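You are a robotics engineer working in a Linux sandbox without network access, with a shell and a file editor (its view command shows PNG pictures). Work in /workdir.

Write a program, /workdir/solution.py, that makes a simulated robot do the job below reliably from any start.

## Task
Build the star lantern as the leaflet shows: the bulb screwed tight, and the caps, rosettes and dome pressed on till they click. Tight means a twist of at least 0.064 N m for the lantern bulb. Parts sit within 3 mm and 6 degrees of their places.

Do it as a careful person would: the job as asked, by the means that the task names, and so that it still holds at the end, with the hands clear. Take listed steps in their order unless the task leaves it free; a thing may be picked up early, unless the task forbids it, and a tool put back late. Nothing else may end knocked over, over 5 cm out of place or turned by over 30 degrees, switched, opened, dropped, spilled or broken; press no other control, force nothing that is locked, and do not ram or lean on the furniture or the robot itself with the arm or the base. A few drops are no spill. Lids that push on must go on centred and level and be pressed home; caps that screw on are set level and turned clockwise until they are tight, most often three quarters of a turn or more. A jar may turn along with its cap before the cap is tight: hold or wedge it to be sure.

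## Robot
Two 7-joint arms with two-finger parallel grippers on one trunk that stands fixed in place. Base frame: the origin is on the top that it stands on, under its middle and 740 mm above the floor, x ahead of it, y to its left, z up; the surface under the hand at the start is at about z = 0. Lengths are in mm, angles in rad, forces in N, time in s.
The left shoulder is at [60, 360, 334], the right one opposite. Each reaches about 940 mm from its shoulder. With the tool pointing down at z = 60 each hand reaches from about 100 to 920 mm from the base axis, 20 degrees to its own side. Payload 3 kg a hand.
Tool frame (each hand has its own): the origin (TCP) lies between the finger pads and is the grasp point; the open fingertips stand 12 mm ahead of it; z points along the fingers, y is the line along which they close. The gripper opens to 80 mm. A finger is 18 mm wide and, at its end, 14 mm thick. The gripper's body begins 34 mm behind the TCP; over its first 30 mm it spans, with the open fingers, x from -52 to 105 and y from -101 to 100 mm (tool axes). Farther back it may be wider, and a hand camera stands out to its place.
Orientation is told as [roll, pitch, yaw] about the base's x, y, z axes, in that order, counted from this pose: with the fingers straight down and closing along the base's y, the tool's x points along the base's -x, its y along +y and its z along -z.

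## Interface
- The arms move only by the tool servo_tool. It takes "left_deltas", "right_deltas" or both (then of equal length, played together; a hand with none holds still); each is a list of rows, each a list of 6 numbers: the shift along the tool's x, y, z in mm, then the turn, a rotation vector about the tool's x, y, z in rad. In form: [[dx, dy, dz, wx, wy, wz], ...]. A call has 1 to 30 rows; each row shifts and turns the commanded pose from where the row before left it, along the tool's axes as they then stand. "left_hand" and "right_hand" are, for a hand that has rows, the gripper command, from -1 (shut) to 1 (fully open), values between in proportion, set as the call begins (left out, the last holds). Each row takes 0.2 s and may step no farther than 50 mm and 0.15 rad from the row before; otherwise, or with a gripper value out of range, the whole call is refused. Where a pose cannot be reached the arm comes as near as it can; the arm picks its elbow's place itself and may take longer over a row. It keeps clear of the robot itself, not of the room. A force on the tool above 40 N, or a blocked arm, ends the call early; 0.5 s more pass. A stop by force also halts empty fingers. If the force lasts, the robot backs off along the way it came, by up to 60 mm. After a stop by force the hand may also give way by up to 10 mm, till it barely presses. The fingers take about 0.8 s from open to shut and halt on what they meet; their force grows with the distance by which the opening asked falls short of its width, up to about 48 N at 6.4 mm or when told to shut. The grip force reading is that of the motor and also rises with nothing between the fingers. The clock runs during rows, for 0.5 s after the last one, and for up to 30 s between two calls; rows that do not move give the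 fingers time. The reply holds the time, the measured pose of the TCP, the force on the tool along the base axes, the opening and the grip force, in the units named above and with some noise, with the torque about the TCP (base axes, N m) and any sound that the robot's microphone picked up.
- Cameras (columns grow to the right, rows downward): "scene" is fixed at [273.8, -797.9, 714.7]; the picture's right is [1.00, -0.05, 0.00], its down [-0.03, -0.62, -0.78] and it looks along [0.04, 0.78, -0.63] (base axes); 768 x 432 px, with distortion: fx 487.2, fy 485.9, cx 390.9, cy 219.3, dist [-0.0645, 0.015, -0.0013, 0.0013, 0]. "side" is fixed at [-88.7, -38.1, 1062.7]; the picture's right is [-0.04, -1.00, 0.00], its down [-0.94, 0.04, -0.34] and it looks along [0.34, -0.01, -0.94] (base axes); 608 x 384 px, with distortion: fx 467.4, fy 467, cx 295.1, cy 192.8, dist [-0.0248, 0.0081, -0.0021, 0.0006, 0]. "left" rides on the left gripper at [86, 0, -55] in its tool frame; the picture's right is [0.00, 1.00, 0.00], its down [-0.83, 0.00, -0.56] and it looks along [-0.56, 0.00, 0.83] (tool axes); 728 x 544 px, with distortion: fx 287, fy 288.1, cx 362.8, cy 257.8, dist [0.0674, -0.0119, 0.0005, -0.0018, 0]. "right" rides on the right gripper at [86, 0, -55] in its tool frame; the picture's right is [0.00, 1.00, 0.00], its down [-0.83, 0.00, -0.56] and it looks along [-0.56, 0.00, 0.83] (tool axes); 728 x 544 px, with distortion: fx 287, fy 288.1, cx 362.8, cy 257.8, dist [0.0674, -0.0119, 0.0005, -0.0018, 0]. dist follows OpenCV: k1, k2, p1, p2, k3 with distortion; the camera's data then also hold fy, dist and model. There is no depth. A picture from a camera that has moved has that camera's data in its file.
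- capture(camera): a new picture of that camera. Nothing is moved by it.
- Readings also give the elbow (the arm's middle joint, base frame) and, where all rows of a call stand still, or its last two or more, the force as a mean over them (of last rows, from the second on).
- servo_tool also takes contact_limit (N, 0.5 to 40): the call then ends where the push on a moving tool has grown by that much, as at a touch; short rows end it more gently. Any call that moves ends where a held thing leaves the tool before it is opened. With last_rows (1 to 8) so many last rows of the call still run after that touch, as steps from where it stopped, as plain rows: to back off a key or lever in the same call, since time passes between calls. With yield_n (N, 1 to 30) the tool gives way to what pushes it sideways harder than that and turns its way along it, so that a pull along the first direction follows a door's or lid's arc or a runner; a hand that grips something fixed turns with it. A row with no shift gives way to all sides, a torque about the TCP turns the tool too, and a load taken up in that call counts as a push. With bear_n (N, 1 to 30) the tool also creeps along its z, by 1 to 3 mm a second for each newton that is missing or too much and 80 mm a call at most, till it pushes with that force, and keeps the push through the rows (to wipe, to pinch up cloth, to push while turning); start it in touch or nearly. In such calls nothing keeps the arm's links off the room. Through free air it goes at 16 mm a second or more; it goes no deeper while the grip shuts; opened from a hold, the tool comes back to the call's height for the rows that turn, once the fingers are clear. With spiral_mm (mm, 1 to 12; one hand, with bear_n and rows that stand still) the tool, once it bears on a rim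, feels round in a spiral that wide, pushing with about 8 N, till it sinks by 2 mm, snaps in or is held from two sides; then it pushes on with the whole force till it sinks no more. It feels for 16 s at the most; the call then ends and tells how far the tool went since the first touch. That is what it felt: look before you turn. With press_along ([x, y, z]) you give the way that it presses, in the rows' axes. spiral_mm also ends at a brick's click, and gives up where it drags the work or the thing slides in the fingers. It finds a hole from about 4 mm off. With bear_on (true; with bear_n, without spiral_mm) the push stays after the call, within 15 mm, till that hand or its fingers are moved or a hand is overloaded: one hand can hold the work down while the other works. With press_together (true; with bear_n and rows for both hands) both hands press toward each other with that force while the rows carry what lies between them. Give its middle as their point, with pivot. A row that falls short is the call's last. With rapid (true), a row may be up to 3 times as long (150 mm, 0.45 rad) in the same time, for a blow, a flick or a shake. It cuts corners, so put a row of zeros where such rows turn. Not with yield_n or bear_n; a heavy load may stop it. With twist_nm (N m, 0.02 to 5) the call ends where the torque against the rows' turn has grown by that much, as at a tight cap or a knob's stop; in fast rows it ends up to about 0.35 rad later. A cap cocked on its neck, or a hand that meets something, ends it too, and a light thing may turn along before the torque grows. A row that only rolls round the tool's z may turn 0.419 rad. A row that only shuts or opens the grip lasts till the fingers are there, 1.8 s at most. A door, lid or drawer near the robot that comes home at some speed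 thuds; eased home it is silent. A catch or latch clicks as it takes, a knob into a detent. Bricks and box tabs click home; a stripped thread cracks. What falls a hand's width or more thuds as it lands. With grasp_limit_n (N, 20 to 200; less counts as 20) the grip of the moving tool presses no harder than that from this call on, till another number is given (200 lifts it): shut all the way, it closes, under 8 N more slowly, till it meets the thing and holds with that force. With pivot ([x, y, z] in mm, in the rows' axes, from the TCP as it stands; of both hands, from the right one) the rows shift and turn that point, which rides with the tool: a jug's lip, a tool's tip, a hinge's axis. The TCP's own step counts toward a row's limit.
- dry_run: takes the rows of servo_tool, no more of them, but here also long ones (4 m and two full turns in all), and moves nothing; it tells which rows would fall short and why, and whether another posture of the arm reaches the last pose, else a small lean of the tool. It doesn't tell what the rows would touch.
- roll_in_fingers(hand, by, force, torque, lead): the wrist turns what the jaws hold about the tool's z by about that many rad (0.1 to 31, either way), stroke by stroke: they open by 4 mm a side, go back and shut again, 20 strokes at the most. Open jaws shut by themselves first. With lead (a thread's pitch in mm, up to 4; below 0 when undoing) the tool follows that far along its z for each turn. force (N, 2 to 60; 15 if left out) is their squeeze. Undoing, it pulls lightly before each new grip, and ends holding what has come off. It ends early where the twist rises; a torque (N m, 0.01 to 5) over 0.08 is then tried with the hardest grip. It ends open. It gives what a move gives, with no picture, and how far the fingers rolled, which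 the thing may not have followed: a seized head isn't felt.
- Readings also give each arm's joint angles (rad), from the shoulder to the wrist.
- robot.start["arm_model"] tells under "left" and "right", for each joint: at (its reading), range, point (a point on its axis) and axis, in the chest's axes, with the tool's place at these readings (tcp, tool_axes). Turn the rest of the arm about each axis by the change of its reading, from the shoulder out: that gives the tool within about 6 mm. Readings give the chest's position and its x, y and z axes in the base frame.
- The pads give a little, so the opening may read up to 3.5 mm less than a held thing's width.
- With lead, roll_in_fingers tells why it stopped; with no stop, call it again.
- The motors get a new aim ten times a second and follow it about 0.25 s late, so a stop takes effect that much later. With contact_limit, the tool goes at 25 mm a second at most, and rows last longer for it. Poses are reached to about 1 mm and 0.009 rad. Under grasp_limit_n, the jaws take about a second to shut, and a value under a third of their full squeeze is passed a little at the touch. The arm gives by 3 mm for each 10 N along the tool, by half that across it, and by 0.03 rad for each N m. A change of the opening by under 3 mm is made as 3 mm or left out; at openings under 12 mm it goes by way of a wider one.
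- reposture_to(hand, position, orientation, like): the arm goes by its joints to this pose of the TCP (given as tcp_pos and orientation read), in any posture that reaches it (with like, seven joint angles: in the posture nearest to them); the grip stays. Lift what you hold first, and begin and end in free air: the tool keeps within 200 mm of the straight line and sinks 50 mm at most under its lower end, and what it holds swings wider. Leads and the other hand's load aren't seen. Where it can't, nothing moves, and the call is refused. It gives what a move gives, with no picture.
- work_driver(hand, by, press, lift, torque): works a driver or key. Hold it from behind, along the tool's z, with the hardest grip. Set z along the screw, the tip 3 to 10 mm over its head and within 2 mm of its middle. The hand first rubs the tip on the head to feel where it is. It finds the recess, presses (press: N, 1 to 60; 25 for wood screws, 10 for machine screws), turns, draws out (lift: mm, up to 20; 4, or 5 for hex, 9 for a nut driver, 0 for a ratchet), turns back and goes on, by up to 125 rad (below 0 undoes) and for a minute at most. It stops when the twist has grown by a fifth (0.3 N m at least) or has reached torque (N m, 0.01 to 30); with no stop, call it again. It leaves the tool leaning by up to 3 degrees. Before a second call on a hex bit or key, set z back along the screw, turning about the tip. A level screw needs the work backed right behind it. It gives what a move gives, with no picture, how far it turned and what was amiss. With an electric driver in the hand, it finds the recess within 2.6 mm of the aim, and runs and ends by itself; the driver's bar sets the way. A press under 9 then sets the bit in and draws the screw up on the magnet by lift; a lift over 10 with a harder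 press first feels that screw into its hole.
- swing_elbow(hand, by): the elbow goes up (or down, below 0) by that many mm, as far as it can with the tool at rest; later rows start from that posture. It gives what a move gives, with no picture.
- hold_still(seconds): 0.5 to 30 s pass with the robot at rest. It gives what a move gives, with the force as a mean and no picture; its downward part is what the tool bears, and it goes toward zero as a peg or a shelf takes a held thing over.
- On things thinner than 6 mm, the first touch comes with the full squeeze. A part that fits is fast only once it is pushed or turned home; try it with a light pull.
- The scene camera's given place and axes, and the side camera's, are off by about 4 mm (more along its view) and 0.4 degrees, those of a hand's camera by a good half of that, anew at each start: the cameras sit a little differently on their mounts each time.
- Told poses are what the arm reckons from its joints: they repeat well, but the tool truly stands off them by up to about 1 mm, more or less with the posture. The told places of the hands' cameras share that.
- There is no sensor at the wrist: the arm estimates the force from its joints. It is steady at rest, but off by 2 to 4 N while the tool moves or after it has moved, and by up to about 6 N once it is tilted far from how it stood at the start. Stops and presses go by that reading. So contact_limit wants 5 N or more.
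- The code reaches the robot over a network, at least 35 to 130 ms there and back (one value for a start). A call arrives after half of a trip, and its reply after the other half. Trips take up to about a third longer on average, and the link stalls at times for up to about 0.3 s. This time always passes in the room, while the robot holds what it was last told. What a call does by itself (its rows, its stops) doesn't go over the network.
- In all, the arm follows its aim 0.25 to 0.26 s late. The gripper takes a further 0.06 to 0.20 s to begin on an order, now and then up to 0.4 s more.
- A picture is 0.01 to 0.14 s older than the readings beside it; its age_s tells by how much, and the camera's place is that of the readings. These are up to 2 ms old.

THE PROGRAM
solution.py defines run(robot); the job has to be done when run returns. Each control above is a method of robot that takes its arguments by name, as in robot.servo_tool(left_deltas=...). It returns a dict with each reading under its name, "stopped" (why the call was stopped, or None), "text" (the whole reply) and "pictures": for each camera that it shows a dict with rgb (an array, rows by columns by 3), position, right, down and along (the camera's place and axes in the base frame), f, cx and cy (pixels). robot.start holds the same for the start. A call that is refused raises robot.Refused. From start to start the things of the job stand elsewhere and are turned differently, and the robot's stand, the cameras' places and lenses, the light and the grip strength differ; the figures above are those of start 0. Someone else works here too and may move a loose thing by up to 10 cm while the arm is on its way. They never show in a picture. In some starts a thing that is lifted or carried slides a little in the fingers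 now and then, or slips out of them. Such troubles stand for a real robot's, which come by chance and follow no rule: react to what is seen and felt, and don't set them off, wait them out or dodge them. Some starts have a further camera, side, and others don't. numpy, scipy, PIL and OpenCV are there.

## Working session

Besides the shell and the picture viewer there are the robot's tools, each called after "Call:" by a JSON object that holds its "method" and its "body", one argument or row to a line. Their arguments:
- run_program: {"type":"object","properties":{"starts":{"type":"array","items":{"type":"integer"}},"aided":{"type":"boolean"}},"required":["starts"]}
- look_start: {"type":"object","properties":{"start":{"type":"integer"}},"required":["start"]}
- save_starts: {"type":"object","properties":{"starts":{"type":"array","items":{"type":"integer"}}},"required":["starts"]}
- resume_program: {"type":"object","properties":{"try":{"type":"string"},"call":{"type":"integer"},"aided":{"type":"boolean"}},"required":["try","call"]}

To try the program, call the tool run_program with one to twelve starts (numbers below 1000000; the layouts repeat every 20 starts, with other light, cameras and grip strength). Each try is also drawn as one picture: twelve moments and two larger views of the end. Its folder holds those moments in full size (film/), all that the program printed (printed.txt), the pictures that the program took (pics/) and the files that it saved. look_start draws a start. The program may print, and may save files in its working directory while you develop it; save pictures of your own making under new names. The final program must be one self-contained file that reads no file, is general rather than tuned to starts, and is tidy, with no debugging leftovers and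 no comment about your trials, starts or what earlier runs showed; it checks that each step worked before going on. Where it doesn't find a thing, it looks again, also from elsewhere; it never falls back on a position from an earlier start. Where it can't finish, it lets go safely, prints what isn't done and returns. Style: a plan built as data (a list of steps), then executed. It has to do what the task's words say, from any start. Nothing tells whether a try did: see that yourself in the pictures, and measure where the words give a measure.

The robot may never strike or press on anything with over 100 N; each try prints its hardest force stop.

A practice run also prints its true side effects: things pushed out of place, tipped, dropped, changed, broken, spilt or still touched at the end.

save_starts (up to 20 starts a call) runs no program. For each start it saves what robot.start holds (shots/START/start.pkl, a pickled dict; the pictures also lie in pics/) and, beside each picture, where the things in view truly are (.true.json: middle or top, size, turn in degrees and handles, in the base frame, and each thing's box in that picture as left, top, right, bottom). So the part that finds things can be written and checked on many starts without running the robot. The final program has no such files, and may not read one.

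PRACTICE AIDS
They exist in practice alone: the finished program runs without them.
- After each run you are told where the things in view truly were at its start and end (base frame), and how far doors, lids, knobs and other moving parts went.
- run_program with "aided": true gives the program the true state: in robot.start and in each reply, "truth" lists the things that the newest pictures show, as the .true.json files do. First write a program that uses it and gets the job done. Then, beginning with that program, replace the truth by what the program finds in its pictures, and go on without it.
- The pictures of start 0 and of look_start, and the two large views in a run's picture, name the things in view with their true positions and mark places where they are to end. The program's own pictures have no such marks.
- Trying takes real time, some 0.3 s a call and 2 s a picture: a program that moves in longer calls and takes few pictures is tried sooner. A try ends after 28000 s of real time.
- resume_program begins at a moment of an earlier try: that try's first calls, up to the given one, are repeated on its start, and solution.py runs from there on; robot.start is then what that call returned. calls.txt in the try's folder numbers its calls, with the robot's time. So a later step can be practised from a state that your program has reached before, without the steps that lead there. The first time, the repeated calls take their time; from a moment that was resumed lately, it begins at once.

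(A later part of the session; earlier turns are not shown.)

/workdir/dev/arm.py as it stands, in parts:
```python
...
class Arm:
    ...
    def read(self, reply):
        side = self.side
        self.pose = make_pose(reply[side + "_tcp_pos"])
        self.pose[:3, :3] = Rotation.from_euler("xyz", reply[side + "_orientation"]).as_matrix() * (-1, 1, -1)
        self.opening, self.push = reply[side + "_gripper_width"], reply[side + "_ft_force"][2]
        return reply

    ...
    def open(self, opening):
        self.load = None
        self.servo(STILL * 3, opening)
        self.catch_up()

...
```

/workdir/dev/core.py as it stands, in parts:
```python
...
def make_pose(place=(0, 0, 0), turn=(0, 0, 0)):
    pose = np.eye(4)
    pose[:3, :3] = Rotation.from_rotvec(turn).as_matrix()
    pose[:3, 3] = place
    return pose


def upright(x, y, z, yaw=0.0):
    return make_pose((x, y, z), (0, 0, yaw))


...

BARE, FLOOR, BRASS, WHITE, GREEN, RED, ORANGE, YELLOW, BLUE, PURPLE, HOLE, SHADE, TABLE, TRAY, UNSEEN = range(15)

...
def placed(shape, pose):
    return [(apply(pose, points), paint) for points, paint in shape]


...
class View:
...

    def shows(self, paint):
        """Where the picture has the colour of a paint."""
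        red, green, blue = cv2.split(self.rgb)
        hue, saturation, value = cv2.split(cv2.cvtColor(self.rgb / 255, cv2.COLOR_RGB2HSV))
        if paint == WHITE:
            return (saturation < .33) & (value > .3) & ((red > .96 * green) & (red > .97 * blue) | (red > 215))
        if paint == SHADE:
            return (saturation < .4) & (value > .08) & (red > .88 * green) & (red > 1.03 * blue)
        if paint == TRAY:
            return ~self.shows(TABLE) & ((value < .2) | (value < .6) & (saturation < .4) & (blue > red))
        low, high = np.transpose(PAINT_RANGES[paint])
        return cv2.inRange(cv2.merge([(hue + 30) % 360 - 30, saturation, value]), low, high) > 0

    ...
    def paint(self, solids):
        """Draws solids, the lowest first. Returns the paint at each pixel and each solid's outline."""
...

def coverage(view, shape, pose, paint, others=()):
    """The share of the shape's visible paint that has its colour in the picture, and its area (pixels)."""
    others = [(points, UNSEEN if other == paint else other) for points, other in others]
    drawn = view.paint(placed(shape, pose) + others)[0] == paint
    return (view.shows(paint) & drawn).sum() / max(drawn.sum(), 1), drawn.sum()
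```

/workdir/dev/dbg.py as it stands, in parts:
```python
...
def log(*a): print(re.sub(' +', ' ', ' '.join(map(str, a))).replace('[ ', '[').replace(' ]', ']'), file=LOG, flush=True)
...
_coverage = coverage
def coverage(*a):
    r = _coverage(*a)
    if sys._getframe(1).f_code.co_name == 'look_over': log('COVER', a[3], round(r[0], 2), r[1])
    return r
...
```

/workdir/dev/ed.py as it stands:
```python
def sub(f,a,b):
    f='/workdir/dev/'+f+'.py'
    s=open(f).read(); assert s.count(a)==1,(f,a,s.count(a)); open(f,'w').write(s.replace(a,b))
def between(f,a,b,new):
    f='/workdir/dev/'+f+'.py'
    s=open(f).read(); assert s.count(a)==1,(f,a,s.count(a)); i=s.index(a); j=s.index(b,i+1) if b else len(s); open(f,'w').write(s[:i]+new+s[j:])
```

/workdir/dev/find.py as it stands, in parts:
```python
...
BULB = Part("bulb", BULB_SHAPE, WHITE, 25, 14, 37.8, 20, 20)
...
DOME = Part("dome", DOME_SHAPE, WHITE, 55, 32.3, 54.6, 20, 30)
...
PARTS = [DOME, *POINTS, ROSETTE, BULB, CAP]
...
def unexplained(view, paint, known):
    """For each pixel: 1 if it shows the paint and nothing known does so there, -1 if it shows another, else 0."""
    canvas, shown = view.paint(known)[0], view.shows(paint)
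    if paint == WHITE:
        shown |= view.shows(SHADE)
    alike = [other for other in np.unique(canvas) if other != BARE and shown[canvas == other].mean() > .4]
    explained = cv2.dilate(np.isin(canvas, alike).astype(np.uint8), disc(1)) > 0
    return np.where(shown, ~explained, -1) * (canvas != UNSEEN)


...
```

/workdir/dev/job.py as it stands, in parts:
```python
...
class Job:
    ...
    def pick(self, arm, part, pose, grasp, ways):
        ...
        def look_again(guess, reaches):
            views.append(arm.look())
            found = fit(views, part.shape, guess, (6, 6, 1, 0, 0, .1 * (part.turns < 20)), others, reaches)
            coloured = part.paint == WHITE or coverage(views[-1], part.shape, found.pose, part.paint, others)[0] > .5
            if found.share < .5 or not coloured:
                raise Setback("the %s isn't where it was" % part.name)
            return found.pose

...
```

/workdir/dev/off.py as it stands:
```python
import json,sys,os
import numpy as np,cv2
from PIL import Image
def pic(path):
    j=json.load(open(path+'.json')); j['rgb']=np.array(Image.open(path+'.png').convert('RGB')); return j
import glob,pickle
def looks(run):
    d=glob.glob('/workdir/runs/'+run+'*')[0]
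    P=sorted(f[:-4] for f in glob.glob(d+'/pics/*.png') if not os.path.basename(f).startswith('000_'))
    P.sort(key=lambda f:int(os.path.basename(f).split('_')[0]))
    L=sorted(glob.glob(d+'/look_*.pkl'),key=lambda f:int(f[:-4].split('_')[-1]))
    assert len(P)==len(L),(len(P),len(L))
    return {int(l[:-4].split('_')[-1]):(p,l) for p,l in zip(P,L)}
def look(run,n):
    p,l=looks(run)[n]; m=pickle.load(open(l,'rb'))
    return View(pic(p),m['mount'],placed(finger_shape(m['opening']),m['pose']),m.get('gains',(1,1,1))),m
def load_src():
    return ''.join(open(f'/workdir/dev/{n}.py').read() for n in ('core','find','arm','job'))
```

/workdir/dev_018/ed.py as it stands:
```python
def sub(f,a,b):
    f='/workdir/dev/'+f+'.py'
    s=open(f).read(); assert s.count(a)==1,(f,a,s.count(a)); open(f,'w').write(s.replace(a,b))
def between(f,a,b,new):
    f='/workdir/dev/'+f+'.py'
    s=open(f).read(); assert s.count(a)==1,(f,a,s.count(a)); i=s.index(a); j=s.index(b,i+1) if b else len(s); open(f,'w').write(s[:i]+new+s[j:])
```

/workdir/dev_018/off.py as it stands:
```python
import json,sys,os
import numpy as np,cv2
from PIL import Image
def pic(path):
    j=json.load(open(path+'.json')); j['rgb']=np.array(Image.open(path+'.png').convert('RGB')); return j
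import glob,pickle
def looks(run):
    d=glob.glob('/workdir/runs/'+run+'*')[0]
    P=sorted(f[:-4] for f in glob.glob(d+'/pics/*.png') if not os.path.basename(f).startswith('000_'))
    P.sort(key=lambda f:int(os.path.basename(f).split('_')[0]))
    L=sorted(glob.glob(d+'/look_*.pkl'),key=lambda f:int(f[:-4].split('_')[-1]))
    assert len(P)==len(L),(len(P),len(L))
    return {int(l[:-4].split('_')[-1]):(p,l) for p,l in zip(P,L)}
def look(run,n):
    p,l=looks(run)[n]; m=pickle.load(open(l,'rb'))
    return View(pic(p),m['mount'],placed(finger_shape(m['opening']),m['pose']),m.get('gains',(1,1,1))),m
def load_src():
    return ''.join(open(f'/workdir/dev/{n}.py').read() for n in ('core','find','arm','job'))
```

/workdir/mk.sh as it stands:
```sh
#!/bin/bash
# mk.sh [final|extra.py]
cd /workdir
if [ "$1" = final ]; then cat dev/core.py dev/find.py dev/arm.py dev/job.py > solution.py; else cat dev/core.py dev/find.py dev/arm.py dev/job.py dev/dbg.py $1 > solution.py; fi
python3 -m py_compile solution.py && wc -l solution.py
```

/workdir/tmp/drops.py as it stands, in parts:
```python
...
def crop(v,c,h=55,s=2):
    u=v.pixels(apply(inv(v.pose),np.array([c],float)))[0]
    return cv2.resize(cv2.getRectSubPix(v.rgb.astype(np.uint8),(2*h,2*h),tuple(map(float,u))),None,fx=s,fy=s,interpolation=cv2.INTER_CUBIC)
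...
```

View /workdir/tmp/v.png

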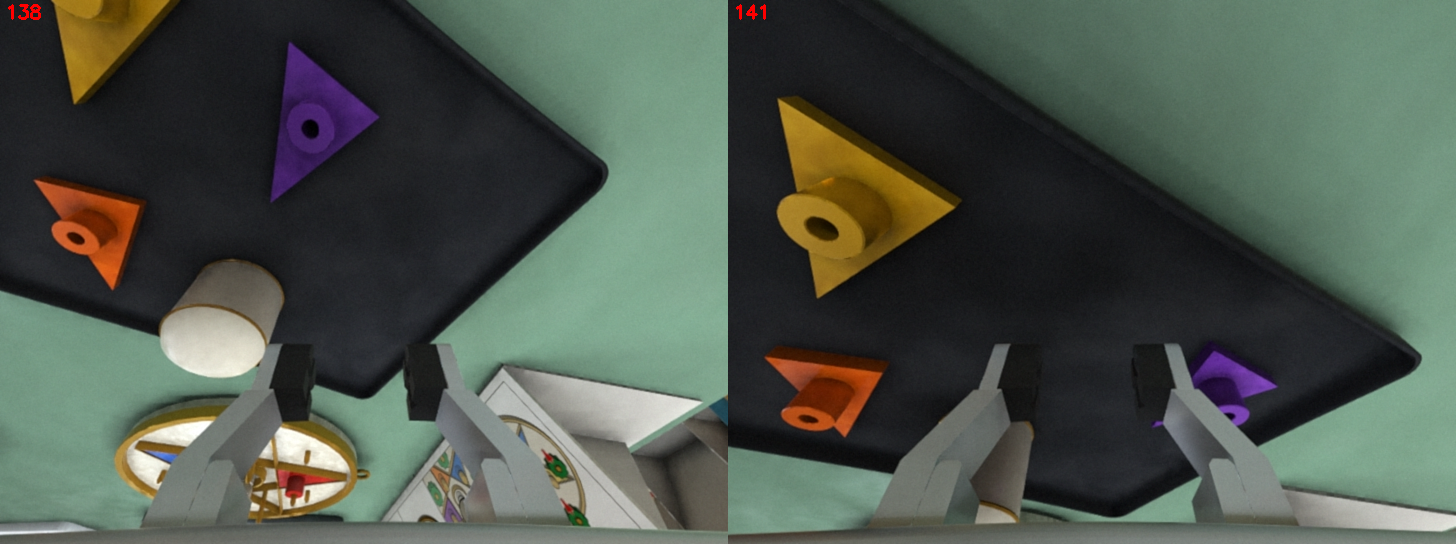

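```bash
cd /workdir && python3 - <<'E'
import glob,re,collections,numpy as np
c=collections.defaultdict(list)
for f in sorted(glob.glob('/workdir/runs/02[045]_*/log.txt')):
    L=open(f).read().split('\n'); k=0
    for i,l in enumerate(L):
        if l.startswith('> pick'): name=l.split()[-1]; k=0
        if 'look_again' in l:
            k+=1
            bad=L[i+1].startswith('! SETBACK')
            c[(name,k,bad)].append(float(l.split()[-1][1:]))
for k,v in sorted(c.items()): print(k,len(v),np.sort(v)[:6],np.median(v))
E
grep -A26 FAKE runs/025_start111/log.txt | cut -c1-190 | grep -v fit_frame
```

```text
('bulb', 1, False) 16 [0.92 0.94 0.94 0.94 0.98 0.98] 0.98
('bulb', 2, False) 16 [0.67 0.89 0.92 0.93 0.95 0.95] 0.96
('cap', 1, False) 83 [0.67 0.67 0.67 0.67 0.68 0.7 ] 0.89
('cap', 2, False) 83 [0.78 0.8  0.81 0.81 0.81 0.81] 0.89
('dome', 1, False) 33 [0.91 0.91 0.91 0.92 0.92 0.93] 0.96
('dome', 1, True) 1 [0.41] 0.41
('dome', 2, False) 33 [0.55 0.56 0.57 0.57 0.57 0.6 ] 0.66
('point', 1, False) 108 [0.59 0.65 0.69 0.71 0.71 0.74] 0.95
('point', 2, False) 99 [0.75 0.75 0.76 0.77 0.79 0.82] 0.91
('point', 2, True) 9 [0.35 0.45 0.46 0.48 0.52 0.52] 0.52
('rosette', 1, False) 80 [0.69 0.7  0.7  0.71 0.72 0.72] 0.815
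('rosette', 2, False) 80 [0.57 0.59 0.65 0.68 0.7  0.74] 0.85
FAKE tight
. #47 81.2 r [325.7 -20.8 44.5 0.04 0.01] w38.1 g0.1 F[1.4 0.5 0.2] fingers rolled: 3.002 | strokes: 3
. #48 82.3 r [325.7 -20.8 44.5 0.04 0.01] w35.0 g0.0 F[1.4 0.5 0.2] 
. #49 83.9 r [325. -21.2 76.5 0.04 0.01] w35.0 g0.1 F[1. 0.7 -0.3] 
> feel_top bulb
. #51 85.2 r [325.6 -21.3 80.9 0.03 -0.01] w35.0 g0.1 F[1.2 0.4 0.] 
. #52 88.0 r [325.7 -21.3 80.8 0.03 -0.01] w0.0 g6.6 F[1.1 0.4 -0.1] 
. #53 90.5 r [325.5 -21.4 69.4 0.03 -0.] w0.0 g6.3 F[0.3 0.6 2.] stopped in row 10 (right hand): TOUCH
. #54 91.6 r [325.5 -21.4 69.4 0.03 -0.] w0.0 g6.9 F[0.9 0.7 1.6] stopped in row 3 (right hand): TOUCH
< feel_top 4.8 cpu0.0
. #55 92.6 r [325.5 -21.8 84. 0.03 -0.] w0.0 g6.3 F[1.2 1.6 -0.3] 
. #56 94.2 r [325.5 -21.8 83.9 0.03 -0.] w33.0 g0.0 F[1.2 1.6 -0.3] 
. #57 98.1 r [325.2 -21.1 45.5 0.03 -0.01] w33.0 g0.1 F[0. 1.1 1.7] 
. #58 141.5 r [324.8 -21.1 42.2 0.45 -0.01] w38.1 g0.1 F[0.8 1.7 0.7] fingers rolled: 9.006 | strokes: 5
. #59 180.2 r [324.7 -20.6 39.7 1.13 0.] w38.1 g0.0 F[0.3 1. 0.7] fingers rolled: 6.458 | strokes: 5 | stopped: the twist at the wrist rose to the torque asked for
. #60 181.3 r [324.7 -20.6 39.7 1.13 0.] w35.0 g0.0 F[0.3 1. 0.7] 
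. #61 182.9 r [324.2 -21. 71.1 1.13 0.] w35.0 g0.0 F[0.3 2.3 -0.9] 
> feel_top bulb
. #63 184.3 r [325.1 -20.8 81.1 1.13 0.] w35.0 g0.0 F[1. 2. -0.4] 
. #64 187.2 r [325.1 -20.8 81. 1.13 0.] w0.0 g4.9 F[1. 2. -0.4] 
. #65 190.5 r [325.1 -20.6 64.5 1.13 0.] w0.0 g4.3 F[1. 2.7 2.2] stopped in row 14 (right hand): TOUCH
< feel_top -0.3 cpu0.0
. #66 191.5 r [325.4 -20.8 79.4 1.13 0.] w0.0 g4.4 F[0.8 2. 0.6] 
> carry_out red point
. #67 195.9 r [339.8 -571. 328.7 -0. -0.] w0.0 g4.4 F[0.1 2.2 -0.4] 
```

```bash
cd /workdir && cat > tmp/t30.py <<'E'
exec(open('/workdir/dev/off.py').read()); exec(load_src())
import re
for f in sorted(glob.glob('/workdir/runs/02[045]_*/log.txt')):
    run=f.split('/')[-2]; L=open(f).read().split('\n'); out=[]
    for i,l in enumerate(L):
        if l.startswith('> pick'): name=l.split()[-1]; k=0
        if 'look_again' in l and name in('dome','bulb'):
            k+=1
            n=int(l.split()[1][1:]); v=np.array(re.search(r'\[(.*?)\]',l).group(1).split(),float)
            view,m=look(run,n); part=DOME if name=='dome' else BULB
            pose=make_pose(v[:3],np.radians(v[3:]))
            drawn=view.paint(placed(part.shape,pose))[0]==WHITE
            w=view.shows(WHITE); s=view.shows(SHADE)
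            away=view.paint(placed(part.shape,upright(45,45,0)@pose))[0]==WHITE
            out.append(f"{name[0]}{k} {l.split()[-1]} {w[drawn].mean():.2f}/{(w|s)[drawn].mean():.2f}")
    print(run[4:],' | '.join(out[:8]))
E
python3 tmp/t30.py
```

```text
start20 b1 s0.94 0.95/0.96 | b2 s0.97 0.82/0.94 | d1 s0.95 0.96/0.99 | d2 s0.92 0.93/0.99 | d1 s0.97 0.99/0.99 | d2 s0.70 0.88/0.96
start25 b1 s1.00 0.92/0.94 | b2 s0.92 0.73/0.90 | d1 s0.91 0.99/1.00 | d2 s0.61 0.84/0.98 | d1 s0.91 0.99/0.99 | d2 s0.66 0.82/0.96 | d1 s0.95 0.22/0.95 | d2 s0.56 0.35/0.92
start31 b1 s0.98 0.94/0.95 | b2 s0.99 0.78/0.91 | d1 s0.97 0.99/1.00 | d2 s0.70 0.89/0.98 | d1 s0.95 0.99/0.99 | d2 s0.71 0.83/0.96
start35 b1 s0.98 0.89/0.92 | b2 s0.67 0.76/0.92 | d1 s0.94 0.99/1.00 | d2 s0.66 0.80/0.97 | d1 s0.94 1.00/1.00 | d2 s0.69 0.87/0.98
start104 b1 s0.94 0.93/0.94 | b2 s0.97 0.83/0.88 | d1 s0.98 0.99/1.00 | d2 s0.66 0.81/0.98 | d1 s0.91 0.98/0.99 | d2 s0.67 0.74/0.96
start107 b1 s0.94 0.97/0.97 | b2 s0.89 0.86/0.93 | d1 s0.96 0.99/1.00 | d2 s0.60 0.87/0.97 | d1 s0.96 1.00/1.00 | d2 s0.61 0.90/0.97
start100 b1 s0.98 0.96/0.97 | b2 s0.96 0.78/0.93 | d1 s0.93 0.92/0.99 | d2 s0.95 0.90/0.99 | d1 s0.95 0.99/0.99 | d2 s0.67 0.77/0.95
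start103 b1 s0.98 0.95/0.95 | b2 s0.99 0.87/0.91 | d1 s0.99 0.99/1.00 | d2 s0.64 0.91/0.97 | d1 s0.99 1.00/1.00 | d2 s0.64 0.94/0.98
start105 b1 s0.98 0.84/0.91 | b2 s0.95 0.68/0.82 | d1 s0.99 0.99/1.00 | d2 s0.57 0.90/0.98 | d1 s0.92 0.99/1.00 | d2 s0.69 0.83/0.96
start110 b1 s1.00 0.95/0.96 | b2 s0.98 0.86/0.92 | d1 s0.98 0.99/1.00 | d2 s0.60 0.92/0.97 | d1 s0.96 0.99/0.99 | d2 s0.70 0.88/0.97
start111 b1 s0.92 0.95/0.97 | b2 s0.98 0.76/0.95 | d1 s0.98 0.99/1.00 | d2 s0.61 0.82/0.97 | d1 s1.00 1.00/1.00 | d2 s0.67 0.87/0.98
start112 b1 s1.00 0.92/0.94 | b2 s0.95 0.74/0.90 | d1 s0.97 0.99/1.00 | d2 s0.63 0.89/0.98 | d1 s0.94 0.99/0.99 | d2 s0.66 0.85/0.96
start113 b1 s0.98 0.93/0.96 | b2 s0.97 0.83/0.93 | d1 s0.99 0.99/1.00 | d2 s0.57 0.90/0.97 | d1 s0.95 1.00/1.00 | d2 s0.67 0.90/0.98
start114 b1 s1.00 0.95/0.96 | b2 s0.96 0.81/0.94 | d1 s0.95 0.99/1.00 | d2 s0.62 0.90/0.98 | d1 s0.98 1.00/1.00 | d2 s0.55 0.90/0.98
start115 b1 s1.00 0.93/0.94 | b2 s0.95 0.79/0.92 | d1 s0.96 0.99/0.99 | d2 s0.64 0.85/0.97 | d1 s0.97 1.00/1.00 | d2 s0.75 0.90/0.98
start116 b1 s0.98 0.96/0.96 | b2 s0.93 0.86/0.92 | d1 s0.99 0.99/1.00 | d2 s0.57 0.84/0.97 | d1 s0.92 0.99/0.99 | d2 s0.69 0.80/0.96
```

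```bash
cd /workdir && python3 - <<'E'
exec(open('/workdir/dev/ed.py').read())
sub('core','''    def shows(self, paint):
        """Where the picture has the colour of a paint."""
        red, green, blue = cv2.split(self.rgb)
        hue, saturation, value = cv2.split(cv2.cvtColor(self.rgb / 255, cv2.COLOR_RGB2HSV))
        if paint == WHITE:
            return (saturation < .33) & (value > .3) & ((red > .96 * green) & (red > .97 * blue) | (red > 215))
        if paint == SHADE:
            return (saturation < .4) & (value > .08) & (red > .88 * green) & (red > 1.03 * blue)
''','''    def shows(self, paint, shade=False):
        """Where the picture has the colour of a paint. With shade, white that lies in shadow counts too."""
        red, green, blue = cv2.split(self.rgb)
        hue, saturation, value = cv2.split(cv2.cvtColor(self.rgb / 255, cv2.COLOR_RGB2HSV))
        if paint == WHITE:
            lit = (saturation < .33) & (value > .3) & ((red > .96 * green) & (red > .97 * blue) | (red > 215))
            return lit | shade & (saturation < .4) & (value > .08) & (red > .88 * green) & (red > 1.03 * blue)
''')
sub('core','HOLE, SHADE, TABLE, TRAY, UNSEEN = range(15)','HOLE, TABLE, TRAY, UNSEEN = range(14)')
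sub('core','def coverage(view, shape, pose, paint, others=()):','def coverage(view, shape, pose, paint, others=(), shade=False):')
sub('core','return (view.shows(paint) & drawn)','return (view.shows(paint, shade) & drawn)')
sub('find','''    canvas, shown = view.paint(known)[0], view.shows(paint)
    if paint == WHITE:
        shown |= view.shows(SHADE)
''','''    canvas, shown = view.paint(known)[0], view.shows(paint, shade=True)
''')
sub('job','''            coloured = part.paint == WHITE or coverage(views[-1], part.shape, found.pose, part.paint, others)[0] > .5
            if found.share < .5 or not coloured:
''','''            coloured = coverage(views[-1], part.shape, found.pose, part.paint, others, shade=True)[0]
            if found.share < .45 or coloured < .55:
''')
sub('dbg','''def coverage(*a):
    r = _coverage(*a)
    if sys._getframe(1).f_code.co_name == 'look_over': log''','''def coverage(*a, **k):
    r = _coverage(*a, **k)
    if sys._getframe(1).f_code.co_name in ('look_over', 'look_again'): log''')
E
grep -n SHADE dev/{core,find,arm,job,dbg}.py
cat > tmp/t30.py <<'E'
exec(open('/workdir/dev/off.py').read()); exec(load_src())
import re,collections
c=collections.defaultdict(list)
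for f in sorted(glob.glob('/workdir/runs/02[45]_*/log.txt')):
    run=f.split('/')[-2]; L=open(f).read().split('\n')
    for i,l in enumerate(L):
        if l.startswith('> pick'): name=l[7:].strip(); k=0
        if 'look_again' in l:
            k+=1
            n=int(l.split()[1][1:]); v=np.array(re.search(r'\[(.*?)\]',l).group(1).split(),float)
            view,m=look(run,n); part=[p for p in PARTS if p.name==name][0]
            pose=make_pose(v[:3],np.radians(v[3:]))
            c[name,k,L[i+1].startswith('! SETB')].append(coverage(view,part.shape,pose,part.paint,shade=True)[0])
for k,v in sorted(c.items()): print(k,len(v),np.sort(v)[:4].round(2),np.median(v).round(2))
E
python3 tmp/t30.py
```

```text
('blue point', 1, False) 13 [1. 1. 1. 1.] 1.0
('blue point', 2, False) 12 [0.98 0.98 0.99 0.99] 0.99
('blue point', 2, True) 1 [0.] 0.0
('bulb', 1, False) 12 [0.91 0.94 0.94 0.94] 0.96
('bulb', 2, False) 12 [0.82 0.88 0.9  0.91] 0.92
('cap', 1, False) 62 [0.81 0.81 0.82 0.82] 0.86
('cap', 2, False) 62 [0.86 0.87 0.89 0.89] 0.91
('dome', 1, False) 24 [0.99 0.99 0.99 0.99] 1.0
('dome', 2, False) 24 [0.95 0.96 0.96 0.96] 0.97
('orange point', 1, False) 15 [0.96 0.97 1.   1.  ] 1.0
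('orange point', 2, False) 14 [0.93 0.95 0.97 0.98] 0.98
('orange point', 2, True) 1 [0.] 0.0
('purple point', 1, False) 16 [0.99 0.99 1.   1.  ] 1.0
('purple point', 2, False) 12 [0.97 0.97 0.97 0.98] 0.98
('purple point', 2, True) 4 [0. 0. 0. 0.] 0.0
('red point', 1, False) 12 [1. 1. 1. 1.] 1.0
('red point', 2, False) 12 [0.97 0.98 0.98 0.98] 0.99
('rosette', 1, False) 60 [0.9  0.9  0.91 0.91] 0.95
('rosette', 2, False) 60 [0.92 0.92 0.92 0.92] 0.94
('yellow point', 1, False) 24 [0.97 0.97 0.97 0.98] 0.99
('yellow point', 2, False) 23 [0.93 0.94 0.94 0.94] 0.96
('yellow point', 2, True) 1 [0.] 0.0
```

```bash
cd /workdir && python3 - <<'E'
import glob,re
for f in sorted(glob.glob('/workdir/runs/01[89]_*/log.txt')+glob.glob('/workdir/runs/02*/log.txt')):
    s=open(f).read()
    r=re.findall(r'fingers rolled: ([\d.]+) \| strokes: (\d+)(.*)',s)
    t=re.search(r'< feel_top (\S+)',s[s.rfind('fingers rolled'):])
    print(f[14:-8],'%.2f'%sum(float(x[0]) for x in r),[x[0] for x in r][-1],r[-1][1],t and t.group(1),end=' ;  ')
E
grep -h "fingers rolled" runs/0*/log.txt | sed 's/.*strokes: [0-9]*//' | sort | uniq -c
```

```text
018_start10 18.57 0.559 2 0.0 ;  018_start11 18.57 0.559 2 -0.5 ;  018_start12 18.40 0.384 2 0.0 ;  018_start13 18.57 0.559 2 -0.4 ;  018_start14 18.40 0.384 2 -0.4 ;  018_start16 18.57 0.559 2 -0.4 ;  018_start8 18.57 0.559 2 -0.1 ;  018_start9 18.40 0.384 2 -0.2 ;  019_start0 18.57 0.559 2 -0.2 ;  019_start15 18.75 0.733 2 -0.3 ;  019_start17 18.57 0.559 2 -0.0 ;  019_start18 18.57 0.559 2 -0.4 ;  019_start19 18.40 0.384 2 0.1 ;  019_start4 18.57 0.559 2 -0.1 ;  020_start20 18.40 0.384 2 -0.0 ;  020_start25 18.52 0.506 2 -0.7 ;  020_start31 18.57 0.559 2 0.2 ;  020_start35 18.57 0.559 2 0.1 ;  021_start21 18.57 0.559 2 -0.4 ;  021_start22 18.40 0.384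 2 -0.1 ;  021_start23 18.57 0.559 2 -0.5 ;  021_start24 18.57 0.559 2 -0.6 ;  022_start26 18.57 0.559 2 0.0 ;  022_start27 18.57 0.559 2 -0.0 ;  022_start28 18.57 0.559 2 0.4 ;  022_start29 18.57 0.559 2 0.0 ;  024_start104 18.75 0.733 2 -0.2 ;  024_start107 18.57 0.559 2 -0.5 ;  025_start100 18.57 0.559 2 0.1 ;  025_start103 18.57 0.559 2 -0.2 ;  025_start105 18.57 0.559 2 -0.3 ;  025_start110 18.57 0.559 2 0.1 ;  025_start111 18.47 6.458 5 -0.3 ;  025_start112 18.48 6.475 5 0.2 ;  025_start113 18.57 0.559 2 -0.3 ;  025_start114 18.48 6.475 5 -0.0 ;  025_start115 18.57 0.559 2 -0.3 ;  025_start116 18.57 0.559 2 -0.2 ;       91 
      1  | stopped: the grip shut on nothing
      3  | stopped: the jaws are shut, and hold nothing
     45  | stopped: the twist at the wrist rose to the torque asked for
```

```bash
cd /workdir && grep -l -E "hold nothing|shut on nothing" runs/0*/log.txt; grep -h -o "heard: [a-z ,]*" runs/02[45]*/log.txt | sort | uniq -c; ./mk.sh; python3 - <<'E'
from PIL import Image
import glob
ims=[]
for s in (100,103,105,110,111,112,113,114,115,116):
    f=sorted(glob.glob(f'/workdir/runs/025_start{s}/pics/*.png'),key=lambda f:int(f.split('/')[-1].split('_')[0]))[-1]
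    im=Image.open(f); ims.append(im.crop((164,20,564,420)).resize((320,320),Image.LANCZOS))
o=Image.new('RGB',(1600,640))
for k,im in enumerate(ims): o.paste(im,(k%5*320,k//5*320))
o.save('/workdir/tmp/v.png')
E
```

```text
runs/009_start1/log.txt
    105 heard: snap
     27 heard: snap 
1505 solution.py
```

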